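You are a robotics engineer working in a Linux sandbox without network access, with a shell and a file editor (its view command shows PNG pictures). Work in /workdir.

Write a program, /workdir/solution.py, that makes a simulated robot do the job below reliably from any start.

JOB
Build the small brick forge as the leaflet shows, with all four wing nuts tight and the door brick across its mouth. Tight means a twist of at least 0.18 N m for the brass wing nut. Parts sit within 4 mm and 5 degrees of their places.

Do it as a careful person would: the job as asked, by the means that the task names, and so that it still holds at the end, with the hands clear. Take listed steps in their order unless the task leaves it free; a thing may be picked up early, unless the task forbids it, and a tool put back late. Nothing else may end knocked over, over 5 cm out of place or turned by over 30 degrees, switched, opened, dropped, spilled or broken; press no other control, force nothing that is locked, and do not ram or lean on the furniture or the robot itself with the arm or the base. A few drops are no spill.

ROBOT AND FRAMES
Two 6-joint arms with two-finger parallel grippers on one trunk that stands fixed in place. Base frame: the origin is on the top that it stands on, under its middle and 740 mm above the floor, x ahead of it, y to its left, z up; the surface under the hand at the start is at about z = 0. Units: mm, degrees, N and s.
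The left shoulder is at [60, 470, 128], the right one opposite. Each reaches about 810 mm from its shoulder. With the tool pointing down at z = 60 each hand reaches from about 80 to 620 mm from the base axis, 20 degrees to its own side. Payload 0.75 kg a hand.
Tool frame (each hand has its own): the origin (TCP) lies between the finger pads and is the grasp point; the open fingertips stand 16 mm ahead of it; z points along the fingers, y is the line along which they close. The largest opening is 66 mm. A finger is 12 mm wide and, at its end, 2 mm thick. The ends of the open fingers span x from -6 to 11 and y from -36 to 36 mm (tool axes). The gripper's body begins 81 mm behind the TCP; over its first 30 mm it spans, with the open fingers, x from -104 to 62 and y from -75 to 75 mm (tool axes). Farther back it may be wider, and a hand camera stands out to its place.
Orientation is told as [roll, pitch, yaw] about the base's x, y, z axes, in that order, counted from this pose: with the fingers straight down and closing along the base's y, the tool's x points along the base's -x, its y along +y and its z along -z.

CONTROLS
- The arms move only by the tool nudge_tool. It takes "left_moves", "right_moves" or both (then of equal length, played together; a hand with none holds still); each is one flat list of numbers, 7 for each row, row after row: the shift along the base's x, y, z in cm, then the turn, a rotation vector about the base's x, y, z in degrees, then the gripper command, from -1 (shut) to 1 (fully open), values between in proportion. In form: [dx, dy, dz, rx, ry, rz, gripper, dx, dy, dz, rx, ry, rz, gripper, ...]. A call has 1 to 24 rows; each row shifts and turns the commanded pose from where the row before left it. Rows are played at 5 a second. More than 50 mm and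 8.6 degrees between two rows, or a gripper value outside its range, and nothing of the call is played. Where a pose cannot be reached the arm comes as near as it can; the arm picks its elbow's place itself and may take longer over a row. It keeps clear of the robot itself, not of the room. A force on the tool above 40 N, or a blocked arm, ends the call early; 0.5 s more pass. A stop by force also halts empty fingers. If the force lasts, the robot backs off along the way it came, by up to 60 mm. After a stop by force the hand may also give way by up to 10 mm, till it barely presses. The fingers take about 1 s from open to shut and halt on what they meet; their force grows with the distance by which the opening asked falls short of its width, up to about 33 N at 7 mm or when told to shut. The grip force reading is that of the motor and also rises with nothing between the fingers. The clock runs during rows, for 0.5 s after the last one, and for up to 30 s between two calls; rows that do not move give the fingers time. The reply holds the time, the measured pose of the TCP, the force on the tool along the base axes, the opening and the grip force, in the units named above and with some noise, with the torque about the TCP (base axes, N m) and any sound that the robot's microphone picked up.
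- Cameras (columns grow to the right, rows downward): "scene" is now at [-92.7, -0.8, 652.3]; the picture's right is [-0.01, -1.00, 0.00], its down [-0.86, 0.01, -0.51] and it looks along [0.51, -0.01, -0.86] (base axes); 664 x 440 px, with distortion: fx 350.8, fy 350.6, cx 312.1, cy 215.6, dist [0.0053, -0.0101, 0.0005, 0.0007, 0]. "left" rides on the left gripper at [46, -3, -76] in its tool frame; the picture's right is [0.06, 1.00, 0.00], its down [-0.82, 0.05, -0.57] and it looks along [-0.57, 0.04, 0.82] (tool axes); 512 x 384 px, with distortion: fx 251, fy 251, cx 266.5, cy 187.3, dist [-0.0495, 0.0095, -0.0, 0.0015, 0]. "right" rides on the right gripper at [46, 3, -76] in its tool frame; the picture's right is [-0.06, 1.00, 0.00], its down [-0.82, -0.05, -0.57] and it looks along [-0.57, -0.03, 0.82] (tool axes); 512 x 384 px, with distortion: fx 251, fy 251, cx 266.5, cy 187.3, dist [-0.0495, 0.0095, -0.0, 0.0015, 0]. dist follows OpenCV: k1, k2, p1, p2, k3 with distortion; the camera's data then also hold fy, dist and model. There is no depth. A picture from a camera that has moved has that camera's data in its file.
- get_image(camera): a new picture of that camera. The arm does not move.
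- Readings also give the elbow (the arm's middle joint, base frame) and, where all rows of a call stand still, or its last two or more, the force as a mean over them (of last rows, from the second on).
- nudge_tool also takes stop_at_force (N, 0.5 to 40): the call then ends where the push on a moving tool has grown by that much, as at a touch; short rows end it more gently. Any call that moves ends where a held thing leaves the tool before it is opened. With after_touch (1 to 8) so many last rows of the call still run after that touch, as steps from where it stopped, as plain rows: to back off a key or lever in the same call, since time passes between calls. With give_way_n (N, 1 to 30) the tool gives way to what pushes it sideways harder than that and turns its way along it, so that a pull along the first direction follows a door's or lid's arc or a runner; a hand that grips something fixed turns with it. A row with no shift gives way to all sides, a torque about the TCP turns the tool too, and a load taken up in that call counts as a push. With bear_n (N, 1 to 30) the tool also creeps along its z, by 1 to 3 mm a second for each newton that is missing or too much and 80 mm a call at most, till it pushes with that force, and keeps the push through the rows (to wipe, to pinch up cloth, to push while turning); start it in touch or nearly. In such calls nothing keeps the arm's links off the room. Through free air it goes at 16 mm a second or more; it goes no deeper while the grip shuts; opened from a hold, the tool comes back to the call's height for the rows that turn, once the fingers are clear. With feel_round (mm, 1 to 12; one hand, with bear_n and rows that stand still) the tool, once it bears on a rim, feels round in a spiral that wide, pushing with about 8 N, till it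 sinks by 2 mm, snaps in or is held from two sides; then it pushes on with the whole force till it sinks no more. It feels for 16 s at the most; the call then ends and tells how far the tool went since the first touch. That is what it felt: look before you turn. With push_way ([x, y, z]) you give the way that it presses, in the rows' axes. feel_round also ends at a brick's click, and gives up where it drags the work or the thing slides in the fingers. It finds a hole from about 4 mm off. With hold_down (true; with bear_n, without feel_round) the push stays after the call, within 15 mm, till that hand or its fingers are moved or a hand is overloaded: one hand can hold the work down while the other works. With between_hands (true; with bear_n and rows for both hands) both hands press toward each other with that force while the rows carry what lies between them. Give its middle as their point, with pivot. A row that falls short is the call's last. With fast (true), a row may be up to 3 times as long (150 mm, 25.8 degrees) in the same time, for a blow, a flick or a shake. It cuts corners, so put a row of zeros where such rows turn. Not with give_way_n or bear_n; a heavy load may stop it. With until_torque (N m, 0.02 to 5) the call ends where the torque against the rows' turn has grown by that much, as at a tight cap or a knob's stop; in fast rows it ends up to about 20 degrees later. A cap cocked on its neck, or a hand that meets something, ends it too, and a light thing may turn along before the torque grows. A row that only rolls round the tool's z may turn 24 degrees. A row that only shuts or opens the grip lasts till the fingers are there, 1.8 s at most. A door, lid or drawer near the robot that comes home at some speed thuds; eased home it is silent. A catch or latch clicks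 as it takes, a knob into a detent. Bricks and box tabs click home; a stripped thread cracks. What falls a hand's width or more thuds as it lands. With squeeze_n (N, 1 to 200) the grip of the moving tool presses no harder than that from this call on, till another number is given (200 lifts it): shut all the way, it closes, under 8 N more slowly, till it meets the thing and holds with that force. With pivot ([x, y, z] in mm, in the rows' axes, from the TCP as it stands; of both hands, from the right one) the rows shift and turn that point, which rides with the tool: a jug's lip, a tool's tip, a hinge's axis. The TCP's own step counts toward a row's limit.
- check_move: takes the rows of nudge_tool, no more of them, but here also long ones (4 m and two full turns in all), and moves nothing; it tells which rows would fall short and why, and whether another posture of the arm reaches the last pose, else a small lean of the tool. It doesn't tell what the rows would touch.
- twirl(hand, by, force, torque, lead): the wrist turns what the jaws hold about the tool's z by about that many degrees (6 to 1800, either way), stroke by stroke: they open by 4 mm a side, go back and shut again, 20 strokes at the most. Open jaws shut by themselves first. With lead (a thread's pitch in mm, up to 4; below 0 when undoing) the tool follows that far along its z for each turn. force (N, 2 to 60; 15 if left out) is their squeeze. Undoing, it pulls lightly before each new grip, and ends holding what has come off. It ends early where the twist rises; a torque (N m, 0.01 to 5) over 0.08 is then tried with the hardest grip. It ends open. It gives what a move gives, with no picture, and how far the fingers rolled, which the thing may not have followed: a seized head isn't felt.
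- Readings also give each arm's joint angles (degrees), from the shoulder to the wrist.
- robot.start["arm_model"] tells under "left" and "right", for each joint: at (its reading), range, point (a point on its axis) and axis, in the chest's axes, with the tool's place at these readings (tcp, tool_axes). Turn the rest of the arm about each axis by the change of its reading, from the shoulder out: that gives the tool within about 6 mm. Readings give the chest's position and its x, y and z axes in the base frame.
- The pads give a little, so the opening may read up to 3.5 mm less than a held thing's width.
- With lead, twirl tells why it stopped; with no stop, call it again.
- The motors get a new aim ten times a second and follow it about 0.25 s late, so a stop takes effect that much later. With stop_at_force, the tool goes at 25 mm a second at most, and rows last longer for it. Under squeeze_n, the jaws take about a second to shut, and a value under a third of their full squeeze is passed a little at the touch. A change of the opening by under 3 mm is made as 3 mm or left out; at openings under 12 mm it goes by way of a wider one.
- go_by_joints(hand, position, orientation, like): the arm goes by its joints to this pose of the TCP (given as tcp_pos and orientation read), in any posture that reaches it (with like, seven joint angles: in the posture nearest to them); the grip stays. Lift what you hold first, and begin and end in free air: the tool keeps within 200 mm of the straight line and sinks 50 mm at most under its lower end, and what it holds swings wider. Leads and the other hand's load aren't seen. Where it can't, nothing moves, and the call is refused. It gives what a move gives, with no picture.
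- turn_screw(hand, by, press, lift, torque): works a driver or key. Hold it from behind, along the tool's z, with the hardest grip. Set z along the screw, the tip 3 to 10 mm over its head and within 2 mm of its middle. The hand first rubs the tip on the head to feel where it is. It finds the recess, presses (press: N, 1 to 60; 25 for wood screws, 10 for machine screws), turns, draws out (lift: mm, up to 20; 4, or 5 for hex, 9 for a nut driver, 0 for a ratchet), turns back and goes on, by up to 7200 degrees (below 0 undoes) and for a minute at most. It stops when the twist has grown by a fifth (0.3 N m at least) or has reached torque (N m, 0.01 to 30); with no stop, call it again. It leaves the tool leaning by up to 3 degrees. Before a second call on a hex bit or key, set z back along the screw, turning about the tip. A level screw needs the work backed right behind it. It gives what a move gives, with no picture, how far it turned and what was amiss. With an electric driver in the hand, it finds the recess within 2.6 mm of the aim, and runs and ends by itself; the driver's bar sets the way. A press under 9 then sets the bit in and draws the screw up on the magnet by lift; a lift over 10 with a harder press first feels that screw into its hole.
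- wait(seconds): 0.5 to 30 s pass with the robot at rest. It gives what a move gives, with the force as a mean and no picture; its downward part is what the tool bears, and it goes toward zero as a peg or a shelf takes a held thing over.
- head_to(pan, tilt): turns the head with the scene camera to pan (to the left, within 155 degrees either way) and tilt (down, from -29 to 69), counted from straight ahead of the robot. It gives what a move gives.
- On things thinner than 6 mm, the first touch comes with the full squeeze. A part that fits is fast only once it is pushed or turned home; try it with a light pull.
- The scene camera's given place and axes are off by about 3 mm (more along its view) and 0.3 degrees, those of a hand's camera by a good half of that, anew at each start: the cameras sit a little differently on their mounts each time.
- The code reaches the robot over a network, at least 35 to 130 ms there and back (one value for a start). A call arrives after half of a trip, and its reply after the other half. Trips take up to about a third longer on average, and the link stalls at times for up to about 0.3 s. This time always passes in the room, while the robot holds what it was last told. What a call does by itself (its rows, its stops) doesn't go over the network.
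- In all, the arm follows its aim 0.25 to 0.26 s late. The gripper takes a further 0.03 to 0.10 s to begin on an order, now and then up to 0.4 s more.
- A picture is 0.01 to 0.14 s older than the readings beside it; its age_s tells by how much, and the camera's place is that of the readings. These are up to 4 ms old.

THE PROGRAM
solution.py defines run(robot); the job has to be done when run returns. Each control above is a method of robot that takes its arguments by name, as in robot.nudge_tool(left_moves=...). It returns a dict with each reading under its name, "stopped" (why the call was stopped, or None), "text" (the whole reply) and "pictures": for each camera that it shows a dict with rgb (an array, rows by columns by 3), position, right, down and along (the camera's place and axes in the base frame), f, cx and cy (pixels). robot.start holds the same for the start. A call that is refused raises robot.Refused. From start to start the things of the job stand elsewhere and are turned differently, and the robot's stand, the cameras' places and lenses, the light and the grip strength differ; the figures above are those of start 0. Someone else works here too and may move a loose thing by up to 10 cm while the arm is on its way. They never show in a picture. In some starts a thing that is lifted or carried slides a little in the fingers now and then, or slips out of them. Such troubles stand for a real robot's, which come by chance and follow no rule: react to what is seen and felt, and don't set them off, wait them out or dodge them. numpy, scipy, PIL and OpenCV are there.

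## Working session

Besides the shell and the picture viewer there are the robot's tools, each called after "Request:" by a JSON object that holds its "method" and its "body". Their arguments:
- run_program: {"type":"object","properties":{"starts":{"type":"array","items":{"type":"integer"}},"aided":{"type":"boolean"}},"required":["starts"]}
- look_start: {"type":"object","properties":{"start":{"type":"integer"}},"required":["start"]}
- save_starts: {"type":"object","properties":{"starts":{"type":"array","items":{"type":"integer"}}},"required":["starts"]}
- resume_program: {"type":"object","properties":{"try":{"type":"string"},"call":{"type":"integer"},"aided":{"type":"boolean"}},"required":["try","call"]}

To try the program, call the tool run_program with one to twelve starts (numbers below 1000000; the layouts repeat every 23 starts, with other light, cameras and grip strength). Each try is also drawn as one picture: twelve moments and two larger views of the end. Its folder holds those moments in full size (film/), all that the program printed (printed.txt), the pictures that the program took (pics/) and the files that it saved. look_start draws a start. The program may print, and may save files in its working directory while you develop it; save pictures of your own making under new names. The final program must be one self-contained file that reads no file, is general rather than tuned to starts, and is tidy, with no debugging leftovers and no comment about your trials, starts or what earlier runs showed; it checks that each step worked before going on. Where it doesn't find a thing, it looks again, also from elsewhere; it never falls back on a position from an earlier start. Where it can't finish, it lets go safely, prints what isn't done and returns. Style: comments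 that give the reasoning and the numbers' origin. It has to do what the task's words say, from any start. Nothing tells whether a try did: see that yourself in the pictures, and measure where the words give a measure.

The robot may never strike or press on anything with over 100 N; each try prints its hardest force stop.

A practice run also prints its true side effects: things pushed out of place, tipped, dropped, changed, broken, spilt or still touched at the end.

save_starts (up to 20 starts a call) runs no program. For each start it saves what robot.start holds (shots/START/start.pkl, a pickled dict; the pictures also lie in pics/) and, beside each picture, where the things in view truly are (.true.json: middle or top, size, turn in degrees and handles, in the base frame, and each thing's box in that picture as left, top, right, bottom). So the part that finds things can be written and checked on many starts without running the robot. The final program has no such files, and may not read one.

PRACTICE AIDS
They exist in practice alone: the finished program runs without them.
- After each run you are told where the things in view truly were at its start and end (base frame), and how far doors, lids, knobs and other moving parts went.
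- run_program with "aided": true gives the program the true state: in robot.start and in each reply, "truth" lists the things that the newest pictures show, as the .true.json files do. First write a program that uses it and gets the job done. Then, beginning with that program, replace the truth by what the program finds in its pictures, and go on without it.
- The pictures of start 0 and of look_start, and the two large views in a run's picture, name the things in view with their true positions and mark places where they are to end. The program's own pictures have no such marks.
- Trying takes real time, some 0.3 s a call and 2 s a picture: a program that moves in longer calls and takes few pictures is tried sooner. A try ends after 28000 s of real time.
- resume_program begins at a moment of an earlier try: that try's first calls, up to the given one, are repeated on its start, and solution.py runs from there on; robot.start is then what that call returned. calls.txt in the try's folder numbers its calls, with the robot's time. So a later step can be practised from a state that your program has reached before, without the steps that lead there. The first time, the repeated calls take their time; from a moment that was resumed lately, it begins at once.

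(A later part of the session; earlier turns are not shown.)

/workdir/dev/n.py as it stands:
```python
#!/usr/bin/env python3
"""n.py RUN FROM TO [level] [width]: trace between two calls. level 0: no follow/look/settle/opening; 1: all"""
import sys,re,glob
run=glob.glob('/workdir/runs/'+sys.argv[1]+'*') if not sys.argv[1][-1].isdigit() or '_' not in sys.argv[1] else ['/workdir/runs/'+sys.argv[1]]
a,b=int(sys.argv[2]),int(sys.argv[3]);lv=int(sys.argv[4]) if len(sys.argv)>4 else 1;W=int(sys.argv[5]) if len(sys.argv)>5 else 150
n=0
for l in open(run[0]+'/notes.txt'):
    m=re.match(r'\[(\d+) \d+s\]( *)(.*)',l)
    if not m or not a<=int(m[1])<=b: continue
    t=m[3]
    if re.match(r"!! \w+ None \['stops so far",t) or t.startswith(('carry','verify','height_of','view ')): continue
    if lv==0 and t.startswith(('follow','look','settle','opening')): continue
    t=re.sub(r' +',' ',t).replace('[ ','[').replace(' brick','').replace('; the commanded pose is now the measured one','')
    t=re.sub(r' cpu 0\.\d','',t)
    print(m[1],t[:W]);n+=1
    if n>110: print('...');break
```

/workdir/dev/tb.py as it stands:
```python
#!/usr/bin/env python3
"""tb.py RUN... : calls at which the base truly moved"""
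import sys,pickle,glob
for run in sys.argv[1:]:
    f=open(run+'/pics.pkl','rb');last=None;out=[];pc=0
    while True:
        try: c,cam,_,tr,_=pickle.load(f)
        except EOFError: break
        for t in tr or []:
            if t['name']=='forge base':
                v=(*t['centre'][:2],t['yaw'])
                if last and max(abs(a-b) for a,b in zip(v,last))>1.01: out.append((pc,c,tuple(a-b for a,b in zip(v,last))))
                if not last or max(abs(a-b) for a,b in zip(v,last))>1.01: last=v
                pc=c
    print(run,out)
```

Request:
{"method": "run_program", "body": {"starts": [115,117,122,124,125,127,129,131,132,133,135,136], "aided": true}}

```text
start 115: the program ran to its end; ended at 2118 s after 1175 calls; force stops 0; side effects: none; picture: runs/032_start115/film.png
truly, at the start (base frame, mm): forge base middle [196.0, -31.0, 74.0], turned -88.0 degrees; wall brick middle [240.0, 113.0, 16.0], turned -97.0 degrees; wall brick middle [260.0, 189.0, 16.0], turned -88.0 degrees; wall brick middle [319.0, 255.0, 16.0], turned -85.0 degrees; wall brick middle [265.0, 444.0, 16.0], turned -4.0 degrees; short brick middle [526.0, 230.0, 16.0], turned -132.0 degrees; roof brick middle [180.0, -246.0, 16.0], turned -89.0 degrees; clamp strap middle [234.0, -445.0, 15.0], turned 32.0 degrees; short brick middle [391.0, -128.0, 16.0], turned 66.0 degrees; roof brick middle [320.0, -291.0, 16.0], turned -85.0 degrees; clamp strap middle [264.0, -493.0, 15.0], turned 32.0 degrees; burner brick middle [429.0, -271.0, 28.0], turned -82.0 degrees; gas burner middle [202.0, 317.0, 74.0], turned -74.0 degrees; door brick middle [359.0, 24.0, 37.0], turned -97.0 degrees; brass wing nut middle [248.0, -334.0, 5.0], turned 109.0 degrees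; brass wing nut middle [519.0, -554.0, 5.0], turned 168.0 degrees
truly, at the end (base frame, mm): forge base middle [196.0, -32.0, 74.0], turned -87.0 degrees; wall brick middle [214.0, 29.0, 54.0], turned -87.0 degrees; wall brick middle [219.0, -90.0, 54.0], turned 92.0 degrees; wall brick middle [215.0, 28.0, 86.0], turned -87.0 degrees; wall brick middle [220.0, -89.0, 86.0], turned -88.0 degrees; roof brick middle [267.0, -29.0, 118.0], turned -87.0 degrees; clamp strap middle [268.0, -29.0, 136.0], turned 92.0 degrees; roof brick middle [166.0, -33.0, 118.0], turned -88.0 degrees; clamp strap middle [166.0, -32.0, 136.0], turned -87.0 degrees; burner brick middle [217.0, -29.0, 130.0], turned -88.0 degrees; gas burner middle [218.0, -28.0, 181.0], turned -101.0 degrees; door brick middle [123.0, -33.0, 79.0], turned -87.0 degrees; brass wing nut middle [266.0, 31.0, 148.0], turned 75.0 degrees; brass wing nut middle [169.0, -92.0, 148.0], turned -146.0 degrees; brass wing nut middle [164.0, 26.0, 148.0], turned -175.0 degrees; brass wing nut middle [271.0, -87.0, 148.0], turned -8.0 degrees
Stopped: gave up on the door brick: no loose door brick is to be seen.
Not done: door brick.
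calls 1175 time 2118.0 cpu 207 done 16 troubles 9 MB 354

start 117: the program ran to its end; ended at 1873 s after 1151 calls; force stops 0; side effects: none; picture: runs/032_start117/film.png
truly, at the start (base frame, mm): forge base middle [409.0, 55.0, 74.0], turned 101.0 degrees; wall brick middle [287.0, 225.0, 16.0], turned -89.0 degrees; wall brick middle [199.0, 344.0, 16.0], turned 134.0 degrees; wall brick middle [291.0, 521.0, 16.0], turned 21.0 degrees; wall brick middle [497.0, 581.0, 16.0], turned -96.0 degrees; short brick middle [351.0, 298.0, 16.0], turned 158.0 degrees; roof brick middle [179.0, 99.0, 16.0], turned -63.0 degrees; clamp strap middle [304.0, -320.0, 15.0], turned -3.0 degrees; short brick middle [524.0, 385.0, 16.0], turned -10.0 degrees; roof brick middle [225.0, -102.0, 16.0], turned -99.0 degrees; clamp strap middle [301.0, -376.0, 15.0], turned -3.0 degrees; burner brick middle [591.0, -316.0, 28.0], turned -146.0 degrees; gas burner middle [436.0, 406.0, 74.0], turned 171.0 degrees; door brick middle [518.0, 247.0, 37.0], turned -102.0 degrees; brass wing nut middle [524.0, -190.0, 5.0], turned 59.0 degrees; brass wing nut middle [476.0, -241.0, 5.0], turned 56.0 degrees
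truly, at the end (base frame, mm): forge base middle [418.0, 46.0, 74.0], turned 100.0 degrees; wall brick middle [406.0, -17.0, 54.0], turned -80.0 degrees; wall brick middle [386.0, 101.0, 54.0], turned -80.0 degrees; wall brick middle [406.0, -16.0, 86.0], turned 100.0 degrees; wall brick middle [385.0, 100.0, 86.0], turned 100.0 degrees; short brick middle [339.0, 32.0, 54.0], turned 100.0 degrees; roof brick middle [345.0, 34.0, 118.0], turned -80.0 degrees; clamp strap middle [347.0, 34.0, 136.0], turned 99.0 degrees; short brick middle [338.0, 33.0, 86.0], turned -81.0 degrees; roof brick middle [446.0, 51.0, 118.0], turned -80.0 degrees; clamp strap middle [447.0, 51.0, 136.0], turned 100.0 degrees; burner brick middle [397.0, 41.0, 130.0], turned -80.0 degrees; gas burner middle [397.0, 40.0, 181.0], turned -99.0 degrees; door brick middle [489.0, 59.0, 75.0], turned 100.0 degrees; brass wing nut middle [457.0, -8.0, 148.0], turned 97.0 degrees; brass wing nut middle [437.0, 109.0, 148.0], turned -36.0 degrees
The forge is built and its wing nuts are tight.
calls 1151 time 1873.1 cpu 160 done 17 troubles 1 MB 354

start 122: the program ran to its end; ended at 1673 s after 923 calls; force stops 0; side effects: none; picture: runs/032_start122/film.png
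truly, at the start (base frame, mm): forge base middle [313.0, 26.0, 74.0], turned -89.0 degrees; wall brick middle [142.0, 12.0, 16.0], turned -14.0 degrees; wall brick middle [230.0, 191.0, 16.0], turned -67.0 degrees; wall brick middle [192.0, 329.0, 16.0], turned -92.0 degrees; wall brick middle [333.0, 492.0, 16.0], turned -172.0 degrees; short brick middle [362.0, 203.0, 16.0], turned 124.0 degrees; roof brick middle [200.0, -189.0, 16.0], turned 95.0 degrees; clamp strap middle [351.0, -349.0, 15.0], turned -7.0 degrees; short brick middle [614.0, 332.0, 16.0], turned -113.0 degrees; roof brick middle [377.0, -223.0, 16.0], turned -42.0 degrees; clamp strap middle [344.0, -404.0, 15.0], turned -7.0 degrees; burner brick middle [532.0, -426.0, 28.0], turned 176.0 degrees; gas burner middle [468.0, 154.0, 74.0], turned -21.0 degrees; door brick middle [484.0, 250.0, 37.0], turned 172.0 degrees; brass wing nut middle [184.0, -388.0, 5.0], turned 139.0 degrees; brass wing nut middle [392.0, -458.0, 5.0], turned 173.0 degrees
truly, at the end (base frame, mm): forge base middle [312.0, 26.0, 74.0], turned -89.0 degrees; wall brick middle [334.0, -33.0, 54.0], turned -89.0 degrees; wall brick middle [334.0, 86.0, 54.0], turned -89.0 degrees; wall brick middle [334.0, 85.0, 86.0], turned 91.0 degrees; wall brick middle [336.0, -33.0, 86.0], turned -89.0 degrees; roof brick middle [282.0, 25.0, 118.0], turned 91.0 degrees; clamp strap middle [385.0, 26.0, 136.0], turned 91.0 degrees; roof brick middle [385.0, 28.0, 118.0], turned -89.0 degrees; clamp strap middle [283.0, 25.0, 136.0], turned 91.0 degrees; burner brick middle [333.0, 26.0, 130.0], turned 91.0 degrees; gas burner middle [333.0, 27.0, 181.0], turned -38.0 degrees; door brick middle [240.0, 24.0, 75.0], turned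 91.0 degrees; brass wing nut middle [386.0, -32.0, 148.0], turned -118.0 degrees; brass wing nut middle [284.0, -33.0, 148.0], turned 19.0 degrees; brass wing nut middle [282.0, 85.0, 148.0], turned 144.0 degrees; brass wing nut middle [384.0, 86.0, 148.0], turned 141.0 degrees
The forge is built and its wing nuts are tight.
calls 923 time 1673.0 cpu 161 done 17 troubles 0 MB 430

start 124: the program ran to its end; ended at 1850 s after 1070 calls; force stops 0; side effects: none; picture: runs/032_start124/film.png
truly, at the start (base frame, mm): forge base middle [314.0, -90.0, 74.0], turned -90.0 degrees; wall brick middle [608.0, 188.0, 16.0], turned 97.0 degrees; wall brick middle [132.0, 60.0, 16.0], turned -91.0 degrees; wall brick middle [365.0, 210.0, 16.0], turned -81.0 degrees; wall brick middle [144.0, 163.0, 16.0], turned -104.0 degrees; short brick middle [501.0, -123.0, 16.0], turned -166.0 degrees; roof brick middle [95.0, -237.0, 16.0], turned -16.0 degrees; clamp strap middle [326.0, -453.0, 15.0], turned -13.0 degrees; short brick middle [295.0, 79.0, 16.0], turned -147.0 degrees; roof brick middle [239.0, -284.0, 16.0], turned -88.0 degrees; clamp strap middle [313.0, -508.0, 15.0], turned -13.0 degrees; burner brick middle [397.0, -305.0, 28.0], turned -90.0 degrees; gas burner middle [142.0, 362.0, 74.0], turned -157.0 degrees; door brick middle [442.0, 78.0, 37.0], turned -115.0 degrees; brass wing nut middle [515.0, -272.0, 5.0], turned -11.0 degrees; brass wing nut middle [380.0, -609.0, 5.0], turned 134.0 degrees
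truly, at the end (base frame, mm): forge base middle [314.0, -90.0, 74.0], turned -90.0 degrees; wall brick middle [335.0, -149.0, 86.0], turned 90.0 degrees; wall brick middle [335.0, -32.0, 54.0], turned 90.0 degrees; wall brick middle [335.0, -149.0, 54.0], turned -90.0 degrees; wall brick middle [334.0, -31.0, 86.0], turned 90.0 degrees; roof brick middle [283.0, -91.0, 118.0], turned -90.0 degrees; clamp strap middle [385.0, -91.0, 136.0], turned 90.0 degrees; roof brick middle [385.0, -89.0, 118.0], turned -90.0 degrees; clamp strap middle [284.0, -90.0, 136.0], turned -90.0 degrees; burner brick middle [336.0, -89.0, 130.0], turned -90.0 degrees; gas burner middle [335.0, -90.0, 181.0], turned 17.0 degrees; door brick middle [240.0, -90.0, 75.0], turned -90.0 degrees; brass wing nut middle [386.0, -31.0, 148.0], turned -71.0 degrees; brass wing nut middle [284.0, -149.0, 148.0], turned -165.0 degrees; brass wing nut middle [284.0, -31.0, 148.0], turned 164.0 degrees; brass wing nut middle [386.0, -149.0, 148.0], turned -175.0 degrees
The forge is built and its wing nuts are tight.
calls 1070 time 1850.1 cpu 197 done 17 troubles 8 MB 354

start 125: the program ran to its end; ended at 1973 s after 1097 calls; force stops 0; side effects: none; picture: runs/032_start125/film.png
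truly, at the start (base frame, mm): forge base middle [325.0, 9.0, 74.0], turned -90.0 degrees; wall brick middle [515.0, 279.0, 16.0], turned 93.0 degrees; wall brick middle [294.0, 190.0, 16.0], turned -76.0 degrees; wall brick middle [166.0, 308.0, 16.0], turned -106.0 degrees; wall brick middle [235.0, 451.0, 16.0], turned -22.0 degrees; short brick middle [93.0, 59.0, 16.0], turned 108.0 degrees; roof brick middle [67.0, -112.0, 16.0], turned 164.0 degrees; clamp strap middle [361.0, -323.0, 15.0], turned 3.0 degrees; short brick middle [559.0, 378.0, 16.0], turned 160.0 degrees; roof brick middle [246.0, -203.0, 16.0], turned -93.0 degrees; clamp strap middle [364.0, -379.0, 15.0], turned 3.0 degrees; burner brick middle [450.0, -159.0, 28.0], turned 158.0 degrees; gas burner middle [466.0, 484.0, 74.0], turned -61.0 degrees; door brick middle [505.0, 180.0, 37.0], turned -68.0 degrees; brass wing nut middle [661.0, -257.0, 5.0], turned 26.0 degrees; brass wing nut middle [510.0, -250.0, 5.0], turned -43.0 degrees
truly, at the end (base frame, mm): forge base middle [325.0, 9.0, 74.0], turned -90.0 degrees; wall brick middle [346.0, -51.0, 54.0], turned -90.0 degrees; wall brick middle [346.0, 69.0, 54.0], turned -90.0 degrees; wall brick middle [346.0, 68.0, 86.0], turned -90.0 degrees; wall brick middle [348.0, -50.0, 86.0], turned -90.0 degrees; roof brick middle [295.0, 9.0, 118.0], turned -90.0 degrees; clamp strap middle [397.0, 8.0, 136.0], turned 90.0 degrees; roof brick middle [398.0, 10.0, 118.0], turned 91.0 degrees; clamp strap middle [295.0, 8.0, 136.0], turned 90.0 degrees; burner brick middle [346.0, 8.0, 130.0], turned 90.0 degrees; gas burner middle [347.0, 8.0, 181.0], turned -124.0 degrees; door brick middle [252.0, 8.0, 75.0], turned -90.0 degrees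; brass wing nut middle [296.0, -50.0, 148.0], turned -17.0 degrees; brass wing nut middle [397.0, 68.0, 148.0], turned 141.0 degrees; brass wing nut middle [295.0, 68.0, 148.0], turned -42.0 degrees; brass wing nut middle [398.0, -50.0, 148.0], turned -179.0 degrees
The forge is built and its wing nuts are tight.
calls 1097 time 1973.0 cpu 242 done 17 troubles 7 MB 354

start 127: the program ran to its end; ended at 1986 s after 1085 calls; force stops 3, the hardest at 40 N; side effects: none; picture: runs/032_start127/film.png
truly, at the start (base frame, mm): forge base middle [323.0, -132.0, 74.0], turned -85.0 degrees; wall brick middle [184.0, 40.0, 16.0], turned -84.0 degrees; wall brick middle [251.0, 122.0, 16.0], turned -79.0 degrees; wall brick middle [77.0, 234.0, 16.0], turned 31.0 degrees; wall brick middle [182.0, 309.0, 16.0], turned 171.0 degrees; short brick middle [385.0, 58.0, 16.0], turned -85.0 degrees; roof brick middle [316.0, -292.0, 16.0], turned -180.0 degrees; clamp strap middle [301.0, -387.0, 15.0], turned 9.0 degrees; short brick middle [627.0, 214.0, 16.0], turned -62.0 degrees; roof brick middle [135.0, -161.0, 16.0], turned -69.0 degrees; clamp strap middle [310.0, -442.0, 15.0], turned 9.0 degrees; burner brick middle [440.0, -430.0, 28.0], turned 96.0 degrees; gas burner middle [359.0, 368.0, 74.0], turned 23.0 degrees; door brick middle [504.0, 18.0, 37.0], turned -60.0 degrees; brass wing nut middle [489.0, -189.0, 5.0], turned 100.0 degrees; brass wing nut middle [231.0, -545.0, 5.0], turned -156.0 degrees
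truly, at the end (base frame, mm): forge base middle [323.0, -132.0, 74.0], turned -85.0 degrees; wall brick middle [338.0, -72.0, 54.0], turned -85.0 degrees; wall brick middle [350.0, -189.0, 54.0], turned -85.0 degrees; wall brick middle [338.0, -72.0, 86.0], turned -85.0 degrees; wall brick middle [350.0, -190.0, 86.0], turned 95.0 degrees; roof brick middle [394.0, -125.0, 118.0], turned 96.0 degrees; clamp strap middle [394.0, -126.0, 136.0], turned -85.0 degrees; roof brick middle [293.0, -135.0, 118.0], turned -84.0 degrees; clamp strap middle [293.0, -135.0, 136.0], turned -84.0 degrees; burner brick middle [343.0, -131.0, 130.0], turned 95.0 degrees; gas burner middle [342.0, -131.0, 181.0], turned 53.0 degrees; door brick middle [250.0, -138.0, 75.0], turned -85.0 degrees; brass wing nut middle [288.0, -76.0, 148.0], turned 25.0 degrees; brass wing nut middle [299.0, -194.0, 148.0], turned 8.0 degrees; brass wing nut middle [401.0, -184.0, 148.0], turned -6.0 degrees; brass wing nut middle [389.0, -67.0, 148.0], turned -165.0 degrees
The forge is built and its wing nuts are tight.
calls 1085 time 1985.8 cpu 226 done 17 troubles 5 MB 354

start 129: the program ran to its end; ended at 2163 s after 1219 calls; force stops 0; side effects: none; picture: runs/032_start129/film.png
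truly, at the start (base frame, mm): forge base middle [342.0, 23.0, 74.0], turned -88.0 degrees; wall brick middle [336.0, 157.0, 16.0], turned -89.0 degrees; wall brick middle [256.0, 259.0, 16.0], turned -102.0 degrees; wall brick middle [599.0, 340.0, 16.0], turned -124.0 degrees; wall brick middle [217.0, 351.0, 16.0], turned 108.0 degrees; short brick middle [486.0, 202.0, 16.0], turned 97.0 degrees; roof brick middle [146.0, -129.0, 16.0], turned -79.0 degrees; clamp strap middle [354.0, -332.0, 15.0], turned 7.0 degrees; short brick middle [288.0, 509.0, 16.0], turned -8.0 degrees; roof brick middle [541.0, -305.0, 16.0], turned -106.0 degrees; clamp strap middle [361.0, -388.0, 15.0], turned 7.0 degrees; burner brick middle [322.0, -198.0, 28.0], turned -143.0 degrees; gas burner middle [515.0, 497.0, 74.0], turned 132.0 degrees; door brick middle [514.0, 57.0, 37.0], turned -96.0 degrees; brass wing nut middle [384.0, -480.0, 5.0], turned -138.0 degrees; brass wing nut middle [44.0, -270.0, 5.0], turned -81.0 degrees
truly, at the end (base frame, mm): forge base middle [340.0, 20.0, 74.0], turned -87.0 degrees; wall brick middle [363.0, -39.0, 54.0], turned -87.0 degrees; wall brick middle [358.0, 80.0, 54.0], turned 93.0 degrees; wall brick middle [365.0, -38.0, 86.0], turned -87.0 degrees; wall brick middle [359.0, 80.0, 86.0], turned 93.0 degrees; roof brick middle [411.0, 23.0, 118.0], turned -87.0 degrees; clamp strap middle [412.0, 23.0, 136.0], turned 93.0 degrees; roof brick middle [311.0, 20.0, 118.0], turned -87.0 degrees; clamp strap middle [310.0, 18.0, 136.0], turned 93.0 degrees; burner brick middle [361.0, 21.0, 130.0], turned 93.0 degrees; gas burner middle [362.0, 21.0, 181.0], turned 63.0 degrees; door brick middle [266.0, 17.0, 75.0], turned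 93.0 degrees; brass wing nut middle [313.0, -40.0, 148.0], turned -161.0 degrees; brass wing nut middle [308.0, 78.0, 148.0], turned 139.0 degrees; brass wing nut middle [409.0, 83.0, 148.0], turned 143.0 degrees; brass wing nut middle [415.0, -35.0, 148.0], turned -106.0 degrees
The forge is built and its wing nuts are tight.
calls 1219 time 2163.2 cpu 282 done 17 troubles 15 MB 354

start 131: the program ran to its end; ended at 1020 s after 481 calls; force stops 0; side effects: none; picture: runs/032_start131/film.png
truly, at the start (base frame, mm): forge base middle [304.0, -133.0, 74.0], turned -89.0 degrees; wall brick middle [98.0, -141.0, 16.0], turned -166.0 degrees; wall brick middle [486.0, -18.0, 16.0], turned -168.0 degrees; wall brick middle [206.0, 168.0, 16.0], turned -89.0 degrees; wall brick middle [214.0, 283.0, 16.0], turned -96.0 degrees; short brick middle [506.0, 297.0, 16.0], turned 73.0 degrees; roof brick middle [303.0, -342.0, 16.0], turned 101.0 degrees; clamp strap middle [290.0, -465.0, 15.0], turned -7.0 degrees; short brick middle [418.0, 430.0, 16.0], turned 166.0 degrees; roof brick middle [491.0, -255.0, 16.0], turned 105.0 degrees; clamp strap middle [283.0, -521.0, 15.0], turned -7.0 degrees; burner brick middle [468.0, -477.0, 28.0], turned 134.0 degrees; gas burner middle [340.0, 316.0, 74.0], turned -5.0 degrees; door brick middle [486.0, 191.0, 37.0], turned 170.0 degrees; brass wing nut middle [108.0, -281.0, 5.0], turned 39.0 degrees; brass wing nut middle [384.0, -608.0, 5.0], turned 163.0 degrees
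truly, at the end (base frame, mm): forge base middle [304.0, -133.0, 74.0], turned -89.0 degrees; wall brick middle [327.0, -191.0, 54.0], turned -89.0 degrees; wall brick middle [324.0, -74.0, 54.0], turned 91.0 degrees; wall brick middle [206.0, 168.0, 16.0], turned -89.0 degrees; wall brick middle [214.0, 283.0, 16.0], turned -96.0 degrees; short brick middle [383.0, -130.0, 54.0], turned -90.0 degrees; roof brick middle [303.0, -342.0, 16.0], turned 101.0 degrees; clamp strap middle [290.0, -465.0, 15.0], turned -7.0 degrees; short brick middle [303.0, 31.0, 16.0], turned 0.0 degrees; roof brick middle [491.0, -255.0, 16.0], turned 105.0 degrees; clamp strap middle [283.0, -521.0, 15.0], turned -7.0 degrees; burner brick middle [468.0, -477.0, 28.0], turned 134.0 degrees; gas burner middle [340.0, 316.0, 74.0], turned -5.0 degrees; door brick middle [486.0, 191.0, 37.0], turned 170.0 degrees; brass wing nut middle [108.0, -281.0, 5.0], turned 39.0 degrees; brass wing nut middle [384.0, -608.0, 5.0], turned 163.0 degrees
Stopped: gave up on the short brick: no way to bring the short brick to its place.
Not done: short brick, wall brick, wall brick, short brick, roof brick, roof brick, strap, strap, wing nut, wing nut, wing nut, wing nut, burner brick, burner, door brick.
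calls 481 time 1019.8 cpu 413 done 2 troubles 21 MB 354

start 132: the program ran to its end; ended at 1730 s after 996 calls; force stops 0; side effects: none; picture: runs/032_start132/film.png
truly, at the start (base frame, mm): forge base middle [311.0, -64.0, 74.0], turned -90.0 degrees; wall brick middle [129.0, 74.0, 16.0], turned -28.0 degrees; wall brick middle [240.0, 164.0, 16.0], turned 16.0 degrees; wall brick middle [351.0, 383.0, 16.0], turned -2.0 degrees; wall brick middle [216.0, 373.0, 16.0], turned -55.0 degrees; short brick middle [339.0, 188.0, 16.0], turned -128.0 degrees; roof brick middle [83.0, -134.0, 16.0], turned -123.0 degrees; clamp strap middle [291.0, -433.0, 15.0], turned 10.0 degrees; short brick middle [557.0, 237.0, 16.0], turned 139.0 degrees; roof brick middle [257.0, -290.0, 16.0], turned 63.0 degrees; clamp strap middle [301.0, -488.0, 15.0], turned 10.0 degrees; burner brick middle [435.0, -371.0, 28.0], turned 88.0 degrees; gas burner middle [447.0, 243.0, 74.0], turned -74.0 degrees; door brick middle [462.0, 120.0, 37.0], turned -42.0 degrees; brass wing nut middle [514.0, -328.0, 5.0], turned 86.0 degrees; brass wing nut middle [507.0, -107.0, 5.0], turned -69.0 degrees
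truly, at the end (base frame, mm): forge base middle [311.0, -64.0, 74.0], turned -91.0 degrees; wall brick middle [333.0, -123.0, 54.0], turned 89.0 degrees; wall brick middle [334.0, -5.0, 54.0], turned 89.0 degrees; wall brick middle [333.0, -5.0, 86.0], turned -90.0 degrees; wall brick middle [333.0, -124.0, 86.0], turned -90.0 degrees; roof brick middle [282.0, -63.0, 118.0], turned 89.0 degrees; clamp strap middle [383.0, -65.0, 136.0], turned 90.0 degrees; roof brick middle [384.0, -65.0, 118.0], turned 90.0 degrees; clamp strap middle [281.0, -64.0, 136.0], turned 90.0 degrees; burner brick middle [334.0, -64.0, 130.0], turned -90.0 degrees; gas burner middle [333.0, -64.0, 181.0], turned 166.0 degrees; door brick middle [239.0, -64.0, 75.0], turned 90.0 degrees; brass wing nut middle [282.0, -5.0, 148.0], turned 19.0 degrees; brass wing nut middle [383.0, -124.0, 148.0], turned 2.0 degrees; brass wing nut middle [384.0, -6.0, 148.0], turned 172.0 degrees; brass wing nut middle [281.0, -123.0, 148.0], turned -42.0 degrees
The forge is built and its wing nuts are tight.
calls 996 time 1730.2 cpu 177 done 17 troubles 1 MB 354

start 133: the program ran to its end; ended at 1834 s after 1021 calls; force stops 0; side effects: none; picture: runs/032_start133/film.png
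truly, at the start (base frame, mm): forge base middle [309.0, -113.0, 74.0], turned -86.0 degrees; wall brick middle [178.0, 50.0, 16.0], turned -84.0 degrees; wall brick middle [426.0, 95.0, 16.0], turned -89.0 degrees; wall brick middle [269.0, 195.0, 16.0], turned -82.0 degrees; wall brick middle [338.0, 344.0, 16.0], turned -15.0 degrees; short brick middle [150.0, 311.0, 16.0], turned 66.0 degrees; roof brick middle [109.0, -131.0, 16.0], turned 71.0 degrees; clamp strap middle [277.0, -494.0, 15.0], turned 11.0 degrees; short brick middle [526.0, 327.0, 16.0], turned -13.0 degrees; roof brick middle [538.0, -415.0, 16.0], turned -109.0 degrees; clamp strap middle [288.0, -549.0, 15.0], turned 11.0 degrees; burner brick middle [333.0, -328.0, 28.0], turned 107.0 degrees; gas burner middle [465.0, 13.0, 74.0], turned -86.0 degrees; door brick middle [494.0, -123.0, 37.0], turned -49.0 degrees; brass wing nut middle [294.0, -652.0, 5.0], turned -32.0 degrees; brass wing nut middle [416.0, -320.0, 5.0], turned -170.0 degrees
truly, at the end (base frame, mm): forge base middle [309.0, -112.0, 74.0], turned -86.0 degrees; wall brick middle [334.0, -169.0, 54.0], turned -87.0 degrees; wall brick middle [328.0, -51.0, 54.0], turned 93.0 degrees; wall brick middle [327.0, -52.0, 86.0], turned -86.0 degrees; wall brick middle [335.0, -168.0, 86.0], turned 93.0 degrees; roof brick middle [381.0, -107.0, 118.0], turned -86.0 degrees; clamp strap middle [381.0, -108.0, 136.0], turned 94.0 degrees; roof brick middle [280.0, -113.0, 118.0], turned -87.0 degrees; clamp strap middle [280.0, -114.0, 136.0], turned 93.0 degrees; burner brick middle [331.0, -112.0, 130.0], turned -86.0 degrees; gas burner middle [332.0, -113.0, 181.0], turned -71.0 degrees; door brick middle [236.0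, -117.0, 75.0], turned -87.0 degrees; brass wing nut middle [284.0, -172.0, 148.0], turned 9.0 degrees; brass wing nut middle [378.0, -48.0, 148.0], turned 54.0 degrees; brass wing nut middle [385.0, -166.0, 148.0], turned -173.0 degrees; brass wing nut middle [276.0, -54.0, 148.0], turned 26.0 degrees
The forge is built and its wing nuts are tight.
calls 1021 time 1834.4 cpu 223 done 17 troubles 0 MB 431

start 135: the program ran to its end; ended at 1736 s after 1020 calls; force stops 0; side effects: none; picture: runs/032_start135/film.png
truly, at the start (base frame, mm): forge base middle [313.0, -90.0, 74.0], turned -90.0 degrees; wall brick middle [116.0, -2.0, 16.0], turned -176.0 degrees; wall brick middle [294.0, 181.0, 16.0], turned -70.0 degrees; wall brick middle [373.0, 85.0, 16.0], turned -90.0 degrees; wall brick middle [346.0, 423.0, 16.0], turned -115.0 degrees; short brick middle [489.0, -50.0, 16.0], turned -155.0 degrees; roof brick middle [48.0, -172.0, 16.0], turned 143.0 degrees; clamp strap middle [371.0, -445.0, 15.0], turned 2.0 degrees; short brick middle [197.0, 73.0, 16.0], turned 70.0 degrees; roof brick middle [320.0, -294.0, 16.0], turned 96.0 degrees; clamp strap middle [372.0, -501.0, 15.0], turned 2.0 degrees; burner brick middle [447.0, -317.0, 28.0], turned -179.0 degrees; gas burner middle [480.0, 215.0, 74.0], turned 63.0 degrees; door brick middle [563.0, 251.0, 37.0], turned 66.0 degrees; brass wing nut middle [244.0, -435.0, 5.0], turned 156.0 degrees; brass wing nut middle [388.0, -563.0, 5.0], turned 83.0 degrees
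truly, at the end (base frame, mm): forge base middle [313.0, -90.0, 74.0], turned -90.0 degrees; wall brick middle [336.0, -149.0, 54.0], turned 90.0 degrees; wall brick middle [334.0, -31.0, 86.0], turned 91.0 degrees; wall brick middle [334.0, -32.0, 54.0], turned -90.0 degrees; wall brick middle [335.0, -149.0, 86.0], turned -90.0 degrees; roof brick middle [283.0, -89.0, 118.0], turned -90.0 degrees; clamp strap middle [385.0, -90.0, 136.0], turned 90.0 degrees; roof brick middle [385.0, -91.0, 118.0], turned -90.0 degrees; clamp strap middle [284.0, -91.0, 136.0], turned -90.0 degrees; burner brick middle [336.0, -91.0, 130.0], turned 90.0 degrees; gas burner middle [335.0, -91.0, 181.0], turned 73.0 degrees; door brick middle [240.0, -91.0, 75.0], turned 90.0 degrees; brass wing nut middle [284.0, -31.0, 148.0], turned 166.0 degrees; brass wing nut middle [284.0, -149.0, 148.0], turned -164.0 degrees; brass wing nut middle [386.0, -31.0, 148.0], turned -75.0 degrees; brass wing nut middle [386.0, -149.0, 148.0], turned -9.0 degrees
The forge is built and its wing nuts are tight.
calls 1020 time 1736.4 cpu 162 done 17 troubles 2 MB 354

start 136: the program ran to its end; ended at 1817 s after 1003 calls; force stops 3, the hardest at 40 N; side effects: none; picture: runs/032_start136/film.png
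truly, at the start (base frame, mm): forge base middle [308.0, -95.0, 74.0], turned -84.0 degrees; wall brick middle [264.0, 62.0, 16.0], turned -93.0 degrees; wall brick middle [100.0, -119.0, 16.0], turned 40.0 degrees; wall brick middle [303.0, 171.0, 16.0], turned 79.0 degrees; wall brick middle [271.0, 290.0, 16.0], turned 48.0 degrees; short brick middle [112.0, 112.0, 16.0], turned 152.0 degrees; roof brick middle [86.0, -279.0, 16.0], turned -43.0 degrees; clamp strap middle [262.0, -429.0, 15.0], turned 2.0 degrees; short brick middle [500.0, -178.0, 16.0], turned -118.0 degrees; roof brick middle [247.0, -309.0, 16.0], turned -66.0 degrees; clamp strap middle [263.0, -485.0, 15.0], turned 2.0 degrees; burner brick middle [380.0, -303.0, 28.0], turned -91.0 degrees; gas burner middle [636.0, 250.0, 74.0], turned 131.0 degrees; door brick middle [654.0, 177.0, 37.0], turned -180.0 degrees; brass wing nut middle [443.0, -373.0, 5.0], turned -160.0 degrees; brass wing nut middle [609.0, -343.0, 5.0], turned -88.0 degrees
truly, at the end (base frame, mm): forge base middle [308.0, -95.0, 74.0], turned -84.0 degrees; wall brick middle [323.0, -35.0, 54.0], turned 96.0 degrees; wall brick middle [335.0, -151.0, 54.0], turned -85.0 degrees; wall brick middle [324.0, -35.0, 86.0], turned -84.0 degrees; wall brick middle [336.0, -151.0, 86.0], turned 95.0 degrees; roof brick middle [279.0, -98.0, 118.0], turned 96.0 degrees; clamp strap middle [380.0, -89.0, 136.0], turned -84.0 degrees; roof brick middle [381.0, -88.0, 118.0], turned 96.0 degrees; clamp strap middle [279.0, -97.0, 136.0], turned 96.0 degrees; burner brick middle [329.0, -95.0, 130.0], turned -84.0 degrees; gas burner middle [330.0, -95.0, 181.0], turned -18.0 degrees; door brick middle [235.0, -102.0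, 75.0], turned 96.0 degrees; brass wing nut middle [386.0, -147.0, 148.0], turned -171.0 degrees; brass wing nut middle [285.0, -157.0, 148.0], turned 6.0 degrees; brass wing nut middle [273.0, -39.0, 148.0], turned 22.0 degrees; brass wing nut middle [374.0, -29.0, 148.0], turned -169.0 degrees
The forge is built and its wing nuts are tight.
calls 1003 time 1817.5 cpu 233 done 17 troubles 4 MB 354
```

```bash
cd /workdir; for d in runs/032_*; do echo == $d; grep -E "TROUBLE|INJECT|FORGE MOVED" $d/notes.txt | sed 's/  */ /g' | cut -c1-150 | awk '{k=$0; sub(/^\[[0-9]+ [0-9]+s\]/,"",k); if(k==p){n++}else{if(n)print "   x" n+1; n=0; print; p=k}} END{if(n)print "   x" n+1}'; done; python3 dev/tb.py runs/032_start117 runs/032_start129
```

```text
== runs/032_start115
[211 367s] TROUBLE the left arm was stopped: stopped in row 6 (left hand): the held thing left the tool; the commanded pose is now the measured one
[970 1726s] TROUBLE the door brick does not show in the fingers
   x2
[1020 1813s] TROUBLE the door brick sits 3.3 mm and 0.4 degrees off
[1036 1847s] TROUBLE the left arm was stopped: stopped in row 7 (left hand): the held thing left the tool; the commanded pose is now the measured one
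[1044 1866s] TROUBLE the door brick is not where it was seen
[1108 1988s] TROUBLE no loose door brick is to be seen
   x2
[1173 2111s] TROUBLE gave up on the door brick: no loose door brick is to be seen
== runs/032_start117
[750 1268s] FORGE MOVED [10.1 0.9] [0.74, 0.75, 0.9, 0.88, 0.69, 0.45, 0.3, 0.22]
[819 1350s] TROUBLE the wing nut does not get tight
== runs/032_start122
== runs/032_start124
[104 202s] TROUBLE the right arm was stopped: stopped in row 7 (right hand): the held thing left the tool; the commanded pose is now the measured one
   x2
[268 473s] TROUBLE the left arm was stopped: stopped in row 4 (left hand): the held thing left the tool; the commanded pose is now the measured one
[285 505s] TROUBLE the left arm was stopped: stopped in row 8 (left hand): the held thing left the tool; the commanded pose is now the measured one
[322 567s] TROUBLE the right arm was stopped: stopped in row 5 (right hand): the held thing left the tool; the commanded pose is now the measured one
[371 638s] TROUBLE the roof brick does not go down
   x2
[1001 1748s] TROUBLE the left arm was stopped: out of reach
== runs/032_start125
[160 278s] TROUBLE the left arm was stopped: stopped in row 5 (left hand): the held thing left the tool; the commanded pose is now the measured one
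[271 452s] TROUBLE the right arm was stopped: stopped in row 6 (right hand): the held thing left the tool; the commanded pose is now the measured one
[394 643s] TROUBLE no room for this grip on the wing nut
[407 674s] TROUBLE the fingers closed to 23.6 mm on the wing nut
[825 1484s] TROUBLE the wing nut is not where it was
   x3
== runs/032_start127
[965 1798s] FORGE MOVED [2.2 0. ] [1.0, 1.0]
[1013 1865s] TROUBLE the door brick does not show in the fingers
[1019 1873s] FORGE MOVED [1.5 0.6] [0.64, 0.94, 0.86, 0.91, 0.41]
[1035 1890s] TROUBLE the door brick does not show in the fingers
[1039 1903s] TROUBLE the left arm was stopped: stopped in row 4 (left hand): the force on the tool passed its limit at 40 N (the readings are from aft
[1043 1909s] TROUBLE the left arm was stopped: stopped in row 3 (left hand): the force on the tool passed its limit at 40 N (the readings are from aft
[1047 1916s] TROUBLE the left arm was stopped: stopped in row 4 (left hand): the force on the tool passed its limit at 40 N (the readings are from aft
[1083 1977s] FORGE MOVED [0.4 0.4] [0.96, 0.5, 0.25, 0.79, 0.88, 0.5, 0.61]
== runs/032_start129
[176 308s] TROUBLE the left arm was stopped: out of reach
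[264 439s] FORGE MOVED [2. 0.2] [0.71, 1.0, 0.93]
[292 472s] TROUBLE the roof brick does not go down
   x2
[325 532s] FORGE MOVED [3.7 0.6] [1.0, 0.0, 1.0, 0.83]
[332 543s] TROUBLE the roof brick does not go down
[573 963s] TROUBLE the right arm was stopped: out of reach
   x6
[669 1161s] TROUBLE the wing nut's thread does not take
[1067 1878s] TROUBLE the burner sits 5.2 mm and 2.8 degrees off
[1109 1935s] TROUBLE the burner sits 4.2 mm and 2.8 degrees off
[1173 2071s] TROUBLE the door brick does not show in the fingers
   x2
== runs/032_start131
[147 263s] TROUBLE the short brick sits 3.5 mm and 1.2 degrees off
[150 266s] TROUBLE no way to bring the short brick to its place
   x3
[246 493s] TROUBLE the short brick does not go in
   x4
[446 755s] TROUBLE no way to bring the short brick to its place
   x12
[479 995s] TROUBLE gave up on the short brick: no way to bring the short brick to its place
== runs/032_start132
[52 90s] TROUBLE the wall brick does not go down
== runs/032_start133
[1009 1816s] FORGE MOVED [0.2 0.2] [0.96, 0.75, 0.65, 1.0, 0.63]
== runs/032_start135
[289 479s] TROUBLE the roof brick does not go down
[878 1534s] TROUBLE the burner brick is not where it was
== runs/032_start136
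[949 1703s] TROUBLE the left arm was stopped: stopped in row 6 (left hand): the force on the tool passed its limit at 40 N (the readings are from afte
[952 1712s] TROUBLE the left arm was stopped: stopped in row 4 (left hand): the force on the tool passed its limit at 40 N (the readings are from afte
[955 1720s] TROUBLE the left arm was stopped: stopped in row 5 (left hand): the force on the tool passed its limit at 40 N (the readings are from afte
[970 1765s] TROUBLE the door brick is not where it was
runs/032_start117 [(740, 750, (8.0, -8.0, -1.0))]
runs/032_start129 [(299, 313, (-2.0, -3.0, 1.0))]
```

```bash
cd /workdir; grep CHECK runs/032_start115/notes.txt | tail -1; python3 dev/n.py 032_start115 945 1046 9 210
```

```text
[951 1687s] CHECKPOINT step 16 call 951
945 follow 1 6 contact lag [-1.2 -0.8 -2.7] at [228.9 -30.7 235.3] q3 63 F [-2.3, 4.3, -0.6] w 21.1
946 follow 4 9 contact lag [-0.6 -1.3 -2.2] at [227.1 -28.5 193.9] q3 70 F [2.0, -0.5, 1.5] w 21.1
947 follow 1 9.0 contact lag [0.1 -0.6 -3.6] at [227.4 -28.5 192.2] q3 70 F [-1.3, 1.2, 0.7] w 21.1
948 opening (47,) 47.2 0.1
949 follow 4 14 lag [0.8 -0.5 -3.5] at [226.3 -27.5 238.9] q3 65 F [1.0, -1.0, -4.1] w 47.2
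949 check_place left burner@[220.7 -33.6 108. ]/122 <[0.8 1.6 108. ] y120 t0>
950 look left corr [0.1 -0. -0.1] 0.0 wing n:0.81 roof b:0.53 strap:1.00 burner:0.91 door b:0.72 strap:0.81 base:0.92 burner:0.61
951 CHECKPOINT step 16 call 951
951 step 16
952 look scene base:0.97 roof b:0.93 strap:0.89 burner:0.99 burner:0.82 wall b:0.95 strap:0.85 door b:0.95 wall b:1.00 roof b:0.95 wall b:0.81 wall b:0.92
952 route [2.2554933271249697,Stop(left <[365. 19.7 75.3] y8 t160> o39 d0),Goal(<[125.1 -39.3 37.9] y92 t0> True),Stop(left <[122.1 -40.2 113.4] y-163 t160> o26 d0)] cpu 1.9
952 pick door@[362. 19.4 -0.2]/-97 Stop(left <[365. 19.7 75.3] y8 t160> o39 d0)
954 follow 5 42 lag [-2.8 -0.5 -3.8] at [367.8 20.2 129.1] q3 24 F [-9.3, 11.2, -2.7] w 39.0
955 look left corr [-0.5 -0.4 0.5] 0.1 base:0.63 wing n:0.83 strap:0.63 burner:0.93 burner:0.77 roof b:0.94 short :0.67 short :0.78 wall b:0.67 wall b:1.00 door b:0.92
956 follow 3 14 lag [-0.3 -0.3 -0.6] at [365.6 20.1 97.9] q3 38 F [14.8, -16.6, 1.2] w 39.0
957 look left corr [0. -0.3 0.2] 0.0 base:0.48 wing n:0.70 strap:0.67 roof b:1.00 burner:0.42 short :0.60 short :0.70 wall b:0.67 burner:0.65 door b:0.86
958 follow 1 14 lag [0.7 1.3 -0.7] at [364.3 18.6 106. ] q3 35 F [-12.6, 14.1, -3.0] w 39.0
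958 settle [0.7 1.3 -0.7 -0. 0.1 0.2] -> [0.67 1.31 -0.72 -0.03 0.08 0.23] 0 calls
959 follow 3 10 contact lag [-1.2 -2.1 3.2] at [366.2 22. 74.1] q3 43 F [13.9, -17.1, 1.1] w 39.0
963 settle [-1.2 -2.1 1.1 0.2 -0.1 0.3] -> [0.04 0.69 -1.42 0.25 0.37 -0.02] 4 calls
964 opening (0,) 19.1 21.7
965 follow 3 14 lag [0.4 -1.7 12.3] at [364.4 21. 94. ] q3 36 F [-8.5, 10.8, -5.1] w 19.1
966 look left corr [0.1 0.1 -0.2] 0.0 base:0.52 wing n:0.88 strap:0.48 roof b:0.94 short :0.69 short :0.57 burner:0.62 wall b:0.75 door b*:0.84(0.3,0.6)
966 place Goal(<[125.1 -39.3 37.9] y92 t0> True) Stop(left <[122.1 -40.2 113.4] y-163 t160> o26 d0)
969 follow 11 30 lag [0.7 -0.8 4.8] at [103.1 -39.7 139.9] q3 55 F [-0.5, -19.2, -1.5] w 19.1
970 look left corr [-0.5 0.2 0.2] 0.1 base:0.48 door b*:0.08 burner:0.83 strap:0.70 burner:0.95 roof b:0.74 wing n:0.67 wall b:0.75
970 TROUBLE the door does not show in the fingers
970 recover
972 route [2.0,Stop(left <[102.6 -39.5 140.3] y-163 t160> o0 d0),Goal(<[125.1 -39.3 37.9] y92 t0> True),Stop(left <[121.8 -39.7 114.7] y-163 t160> o26 d0)] cpu 1.9
972 place Goal(<[125.1 -39.3 37.9] y92 t0> True) Stop(left <[121.8 -39.7 114.7] y-163 t160> o26 d0)
973 follow 1 30 lag [0.6 0.3 3.7] at [103.2 -40.8 141. ] q3 55 F [-1.0, -12.0, -1.6] w 19.1
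974 look left corr [0. -0. 0.] 0.0 door b*:0.08 base:0.47 burner:0.83 strap:0.70 burner:0.95 roof b:0.53 wing n:0.64
974 TROUBLE the door does not show in the fingers
974 recover
976 route [3.641482736504428,Stop(left <[103.2 -40.9 141.2] y-163 t160> o0 d0),Goal(<[101.7 130.4 0. ] y2 t0> False),Stop(left <[101.2 133.6 76.8] y107 t160> o26 d0)] cpu 5.5
976 place Goal(<[101.7 130.4 0. ] y2 t0> False) Stop(left <[101.2 133.6 76.8] y107 t160> o26 d0)
978 follow 9 30 lag [0.9 1.3 -0.4] at [100.2 132.4 103.2] q3 129 F [-0.4, -0.9, 0.8] w 19.1
979 follow 3 9 lag [4.6 1.9 -3.2] at [96.6 131.7 82. ] q3 132 F [-0.9, 0.1, 9.8] w 19.1
980 follow 1 9.0 contact lag [-0.5 2.4 -5.9] at [97. 130.2 81.7] q3 132 F [-1.6, 5.2, 14.9] w 19.1
981 opening (25.8,) 25.4 0.0
982 follow 4 14 lag [-1.5 -1.7 -1.4] at [98.5 131.8 128.2] q3 127 F [-0.1, -0.3, -6.6] w 25.4
983 look scene base:0.96 roof b:0.95 strap:0.89 burner:1.00 burner:0.86 strap:0.91 roof b:0.94 wall b:0.95 wall b:0.95 wall b:0.81 wall b:0.92 door b:0.05
983 refind . door@[101.7 130.4 0. ]/2
983 survey
984 follow 1 42 lag [-1.5 0.8 1.2] at [231.5 539.2 268.8] q3 113 F [1.4, 0.0, -5.0] w 25.4
986 look scene base:0.99 roof b:0.95 strap:0.90 burner:0.99 burner:0.86 strap:1.00 roof b:0.97 wall b:1.00 wall b:0.92 wall b:0.86 wall b:0.64
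988 look scene base:0.96 roof b:0.97 strap:0.84 burner:1.00 burner:0.90 strap:1.00 roof b:0.97 wall b:1.00 wall b:0.95 wall b:0.82 wall b:1.00
990 look scene base:0.96 roof b:0.94 strap:0.87 burner:1.00 burner:0.86 strap:0.92 roof b:1.00 wall b:0.91 wall b:0.95 wall b:0.81 wall b:0.85
990 found [('door@[94. 147.4 -0. ]/-171', 0.93)]
990 route [1.3,Stop(right <[94.5 144.3 75.5] y-81 t160> o39 d0),Goal(<[124.8 -38.8 37.9] y92 t0> True),Stop(right <[121.7 -38.8 113.4] y-178 t160> o26 d0)] cpu 1.9
990 pick door@[94. 147.4 -0. ]/-171 Stop(right <[94.5 144.3 75.5] y-81 t160> o39 d0)
992 follow 6 42 lag [-0.4 3.5 2. ] at [94.9 140.8 123.4] q3 43 F [-1.1, -15.8, -1.9] w 38.6
993 look right corr [-0.2 -0.2 0.4] 0.0 door b:0.98
994 follow 3 14 lag [-0.7 -0.7 1. ] at [95.4 145.2 96.4] q3 47 F [0.2, 1.9, 3.6] w 38.6
995 look right corr [0. -0. 0.1] 0.0 door b:0.89
996 follow 1 14 lag [1.7 -0.1 1.4] at [92.9 145. 104.1] q3 45 F [0.1, 0.6, -5.9] w 38.6
997 settle [1.7 -0.1 1.4 0.4 0.1 -0.3] -> [-0.06 -0.13 0.74 0.39 0.48 0.07] 1 calls
998 follow 3 10 contact lag [-0.6 -0.2 -3.6] at [95.2 145.1 81. ] q3 50 F [-0.4, 2.7, 4.0] w 38.6
999 settle [-0.6 -0.2 -5.6 -0.2 0. 0.3] -> [0.07 -0.73 -1.49 -0.57 -0.03 -0.16] 1 calls
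1000 opening (0,) 19.1 22.1
1001 follow 3 14 lag [0.5 1.1 6.9] at [94. 144.5 99.2] q3 46 F [0.7, 1.5, -9.3] w 19.1
1002 look right corr [-0. -0. 0.] 0.0 door b*:0.89(0.8,0.6)
1002 place Goal(<[124.8 -38.8 37.9] y92 t0> True) Stop(right <[121.7 -38.8 113.4] y-178 t160> o26 d0)
1004 follow 10 30 lag [0.1 -0.2 0.3] at [105. -39.4 143.7] q3 86 F [-0.9, 0.9, 0.8] w 19.1
1005 look right corr [-0. 0. -1.] 0.0 door b*:0.88 burner:0.73 base:0.81 strap:0.74 burner:1.00 roof b:0.62
1005 thread_in right . 8.087023659039616
1006 follow 3 10 lag [-1.7 -0.2 -0.2] at [124.8 -38.6 126.3] q3 89 F [-1.1, 1.0, 0.9] w 19.1
1007 look right corr [0.1 0.1 -0.2] 0.0 door b*:0.80 burner:0.57 base:0.91 roof b:0.56 strap:0.65 wall b:0.58 burner:1.00
1009 settle [-1.5 0.1 0. 0.3 -0.3 0.3] -> [-0.88 -0.1 0.48 0.26 0.42 0.36] 2 calls
1010 follow 1 6 contact lag [-0.7 -0.4 0.7] at [124. -38.3 114.4] q3 89 F [1.2, -7.7, -3.2] w 19.1
1011 follow 1 9 contact lag [-0.9 -1.5 2.2] at [124. -37.4 113.8] q3 90 F [-0.6, 12.4, -4.0] w 19.1
1012 look right corr [0.2 0. -0.1] 0.0 door b*:0.76 base:0.92 burner:0.87 strap:0.63 burner:0.75
1014 settle [-1.1 -1.5 2.2 0.1 -0.1 0.1] -> [-0.03 -0.57 -0.39 0.13 -0.37 -0.01] 2 calls
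1015 follow 1 9.0 contact lag [0.7 -0.1 -3. ] at [122.4 -38.4 116. ] q3 90 F [0.4, -3.4, -2.1] w 19.1
1016 opening (25.8,) 26.1 0.1
1017 follow 4 14 lag [0.3 -1.4 -6. ] at [123.1 -36.8 167. ] q3 83 F [0.1, -0.7, -5.7] w 26.1
1017 check_place right door@[124.8 -38.8 37.9]/92 <[-95. 0. 38.] y90 t0>
1018 look right corr [-0.2 -0. 0.5] 0.0 roof b:0.61 burner:0.73 base:1.00 wall b:0.83 strap:0.64 wall b:0.94 burner:0.81 wall b:0.87 wall b:0.92 door b:0.87(3.9,0.2)
1019 follow 2 42 lag [-0.1 2.2 -2.5] at [53.6 -130. 165. ] q3 121 F [0.5, 1.1, 4.3] w 65.9
1020 look right corr [-0.3 -0.3 0.1] 0.1 base:0.90 strap:0.63 burner:0.61 roof b:0.77 burner:0.98 wall b:0.62 wing n:0.82 wing n:0.82 wall b:0.56 wall b:0.75 door b:0.95(3.3,0.4)
1020 TROUBLE the door sits 3.3 mm and 0.4 degrees off
1020 recover
1023 look scene base:0.97 roof b:0.96 strap:0.89 burner:1.00 door b:0.99 burner:0.85 strap:0.97 roof b:0.97 wall b:0.93 wall b:1.00 wall b:0.85 wall b:0.77
1023 route [1.6,Stop(left <[118.1 -37.1 113.3] y167 t160> o39 d0),Goal(<[124.8 -38.8 37.9] y92 t0> True),Stop(left <[121.7 -38. 113.4] y167 t160> o26 d0)] cpu 2.5
1023 pick door@[121.5 -37.8 37.9]/93 Stop(left <[118.1 -37.1 113.3] y167 t160> o39 d0)
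1024 follow 2 42 lag [1.9 -2.2 -1. ] at [228.1 -537.8 271. ] q3 113 F [4.5, 0.0, 4.9] w 65.9
1026 follow 8 42 lag [-2. 0.4 3.1] at [120. -37.5 160.2] q3 67 F [-0.2, -3.8, 4.2] w 38.2
1027 look left corr [0.1 0.1 0.3] 0.1 roof b:0.58 base:1.00 burner:0.79 strap:0.67 burner:0.89 wall b:0.64 wall b:0.83 wall b:0.76 wall b:0.81 wing n:0.77 door b:0.91(0.5,0.0)
1028 follow 3 14 lag [2.3 0.5 -1.6] at [115.5 -38. 136.8] q3 71 F [0.1, -1.4, 3.6] w 38.2
1029 look left corr [0. 0.3 -0.3] 0.1 base:0.99 burner:0.82 strap:0.69 roof b:0.47 burner:0.87 wall b:0.58 wall b:0.81 wall b:0.75 door b:0.84
1030 follow 1 14 lag [-0.8 -2.2 0.8] at [118.8 -35.2 142.4] q3 71 F [0.4, -0.8, -5.3] w 38.2
1031 settle [-0.8 -2.2 0.8 -0.2 -0.1 -0.2] -> [0.75 0.78 0.75 0.61 -0.61 0.06] 1 calls
1032 follow 3 10 contact lag [2.5 0.5 -2.5] at [115.5 -37.9 117.7] q3 74 F [0.1, -1.6, 2.5] w 38.2
1034 settle [2.5 0.5 -4.5 0.1 -0.1 0. ] -> [-1.4 0.02 0.77 0.18 -0.37 0.1 ] 2 calls
1035 opening (0,) 19.1 21.6
1036 !! nudge_tool stopped in row 7 (left hand): the held thing left the tool ['stopped in row 7 (left hand): the held thing left the tool']
1036 TROUBLE the left arm was stopped: stopped in row 7 (left hand): the held thing left the tool
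1036 recover
1038 opening (30,) 30.0 0.0
1040 look scene base:0.94
1040 inspect door@[120.7 -38.9 0. ]/92
1042 follow 8 42 lag [2.1 2.1 -0.3] at [227.9 537.9 270.3] q3 113 F [3.2, 2.5, 4.9] w 30.0
1043 follow 2 42 lag [-2. -1. 1.8] at [67.1 -107.8 165.5] q3 108 F [-0.5, 1.7, 4.6] w 65.9
1044 look right corr [0.3 0.3 -0.3] 0.1 base:0.79 roof b:0.83 strap:0.64 burner:0.75 wing n:0.70 burner:0.96 wall b:0.60 wall b:0.12 wall b:0.40 wall b:0.64
1044 TROUBLE the door is not where it was seen
1044 recover
```

```bash
cd /workdir; cat dev/ov.py | head -30; python3 dev/ov.py 032_start115 966 970 1007 1018 1029 1044
```

```text
#!/usr/bin/env python3
"""ov.py RUN n n n ... -> tmp/a.png"""
import sys,cv2,numpy as np,glob
run=sys.argv[1];ims=[]
for n in sys.argv[2:]:
    tag='d' if n.endswith('d') else '';f=f'/workdir/runs/{run}/ov/{int(n.rstrip("d")):04d}{tag}.jpg';im=cv2.imread(f)
    im=cv2.resize(im,(640,480),interpolation=cv2.INTER_AREA) if len(sys.argv)>4 else cv2.resize(im,(768,576));cv2.putText(im,n,(4,16),0,0.6,(0,255,255));ims.append(im)
c=3 if len(ims) not in (2,4) else 2
if len(ims)==1: c=1
while len(ims)%c: ims.append(ims[0]*0)
cv2.imwrite('/workdir/tmp/a.png',np.vstack([np.hstack(ims[i:i+c]) for i in range(0,len(ims),c)]))
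```

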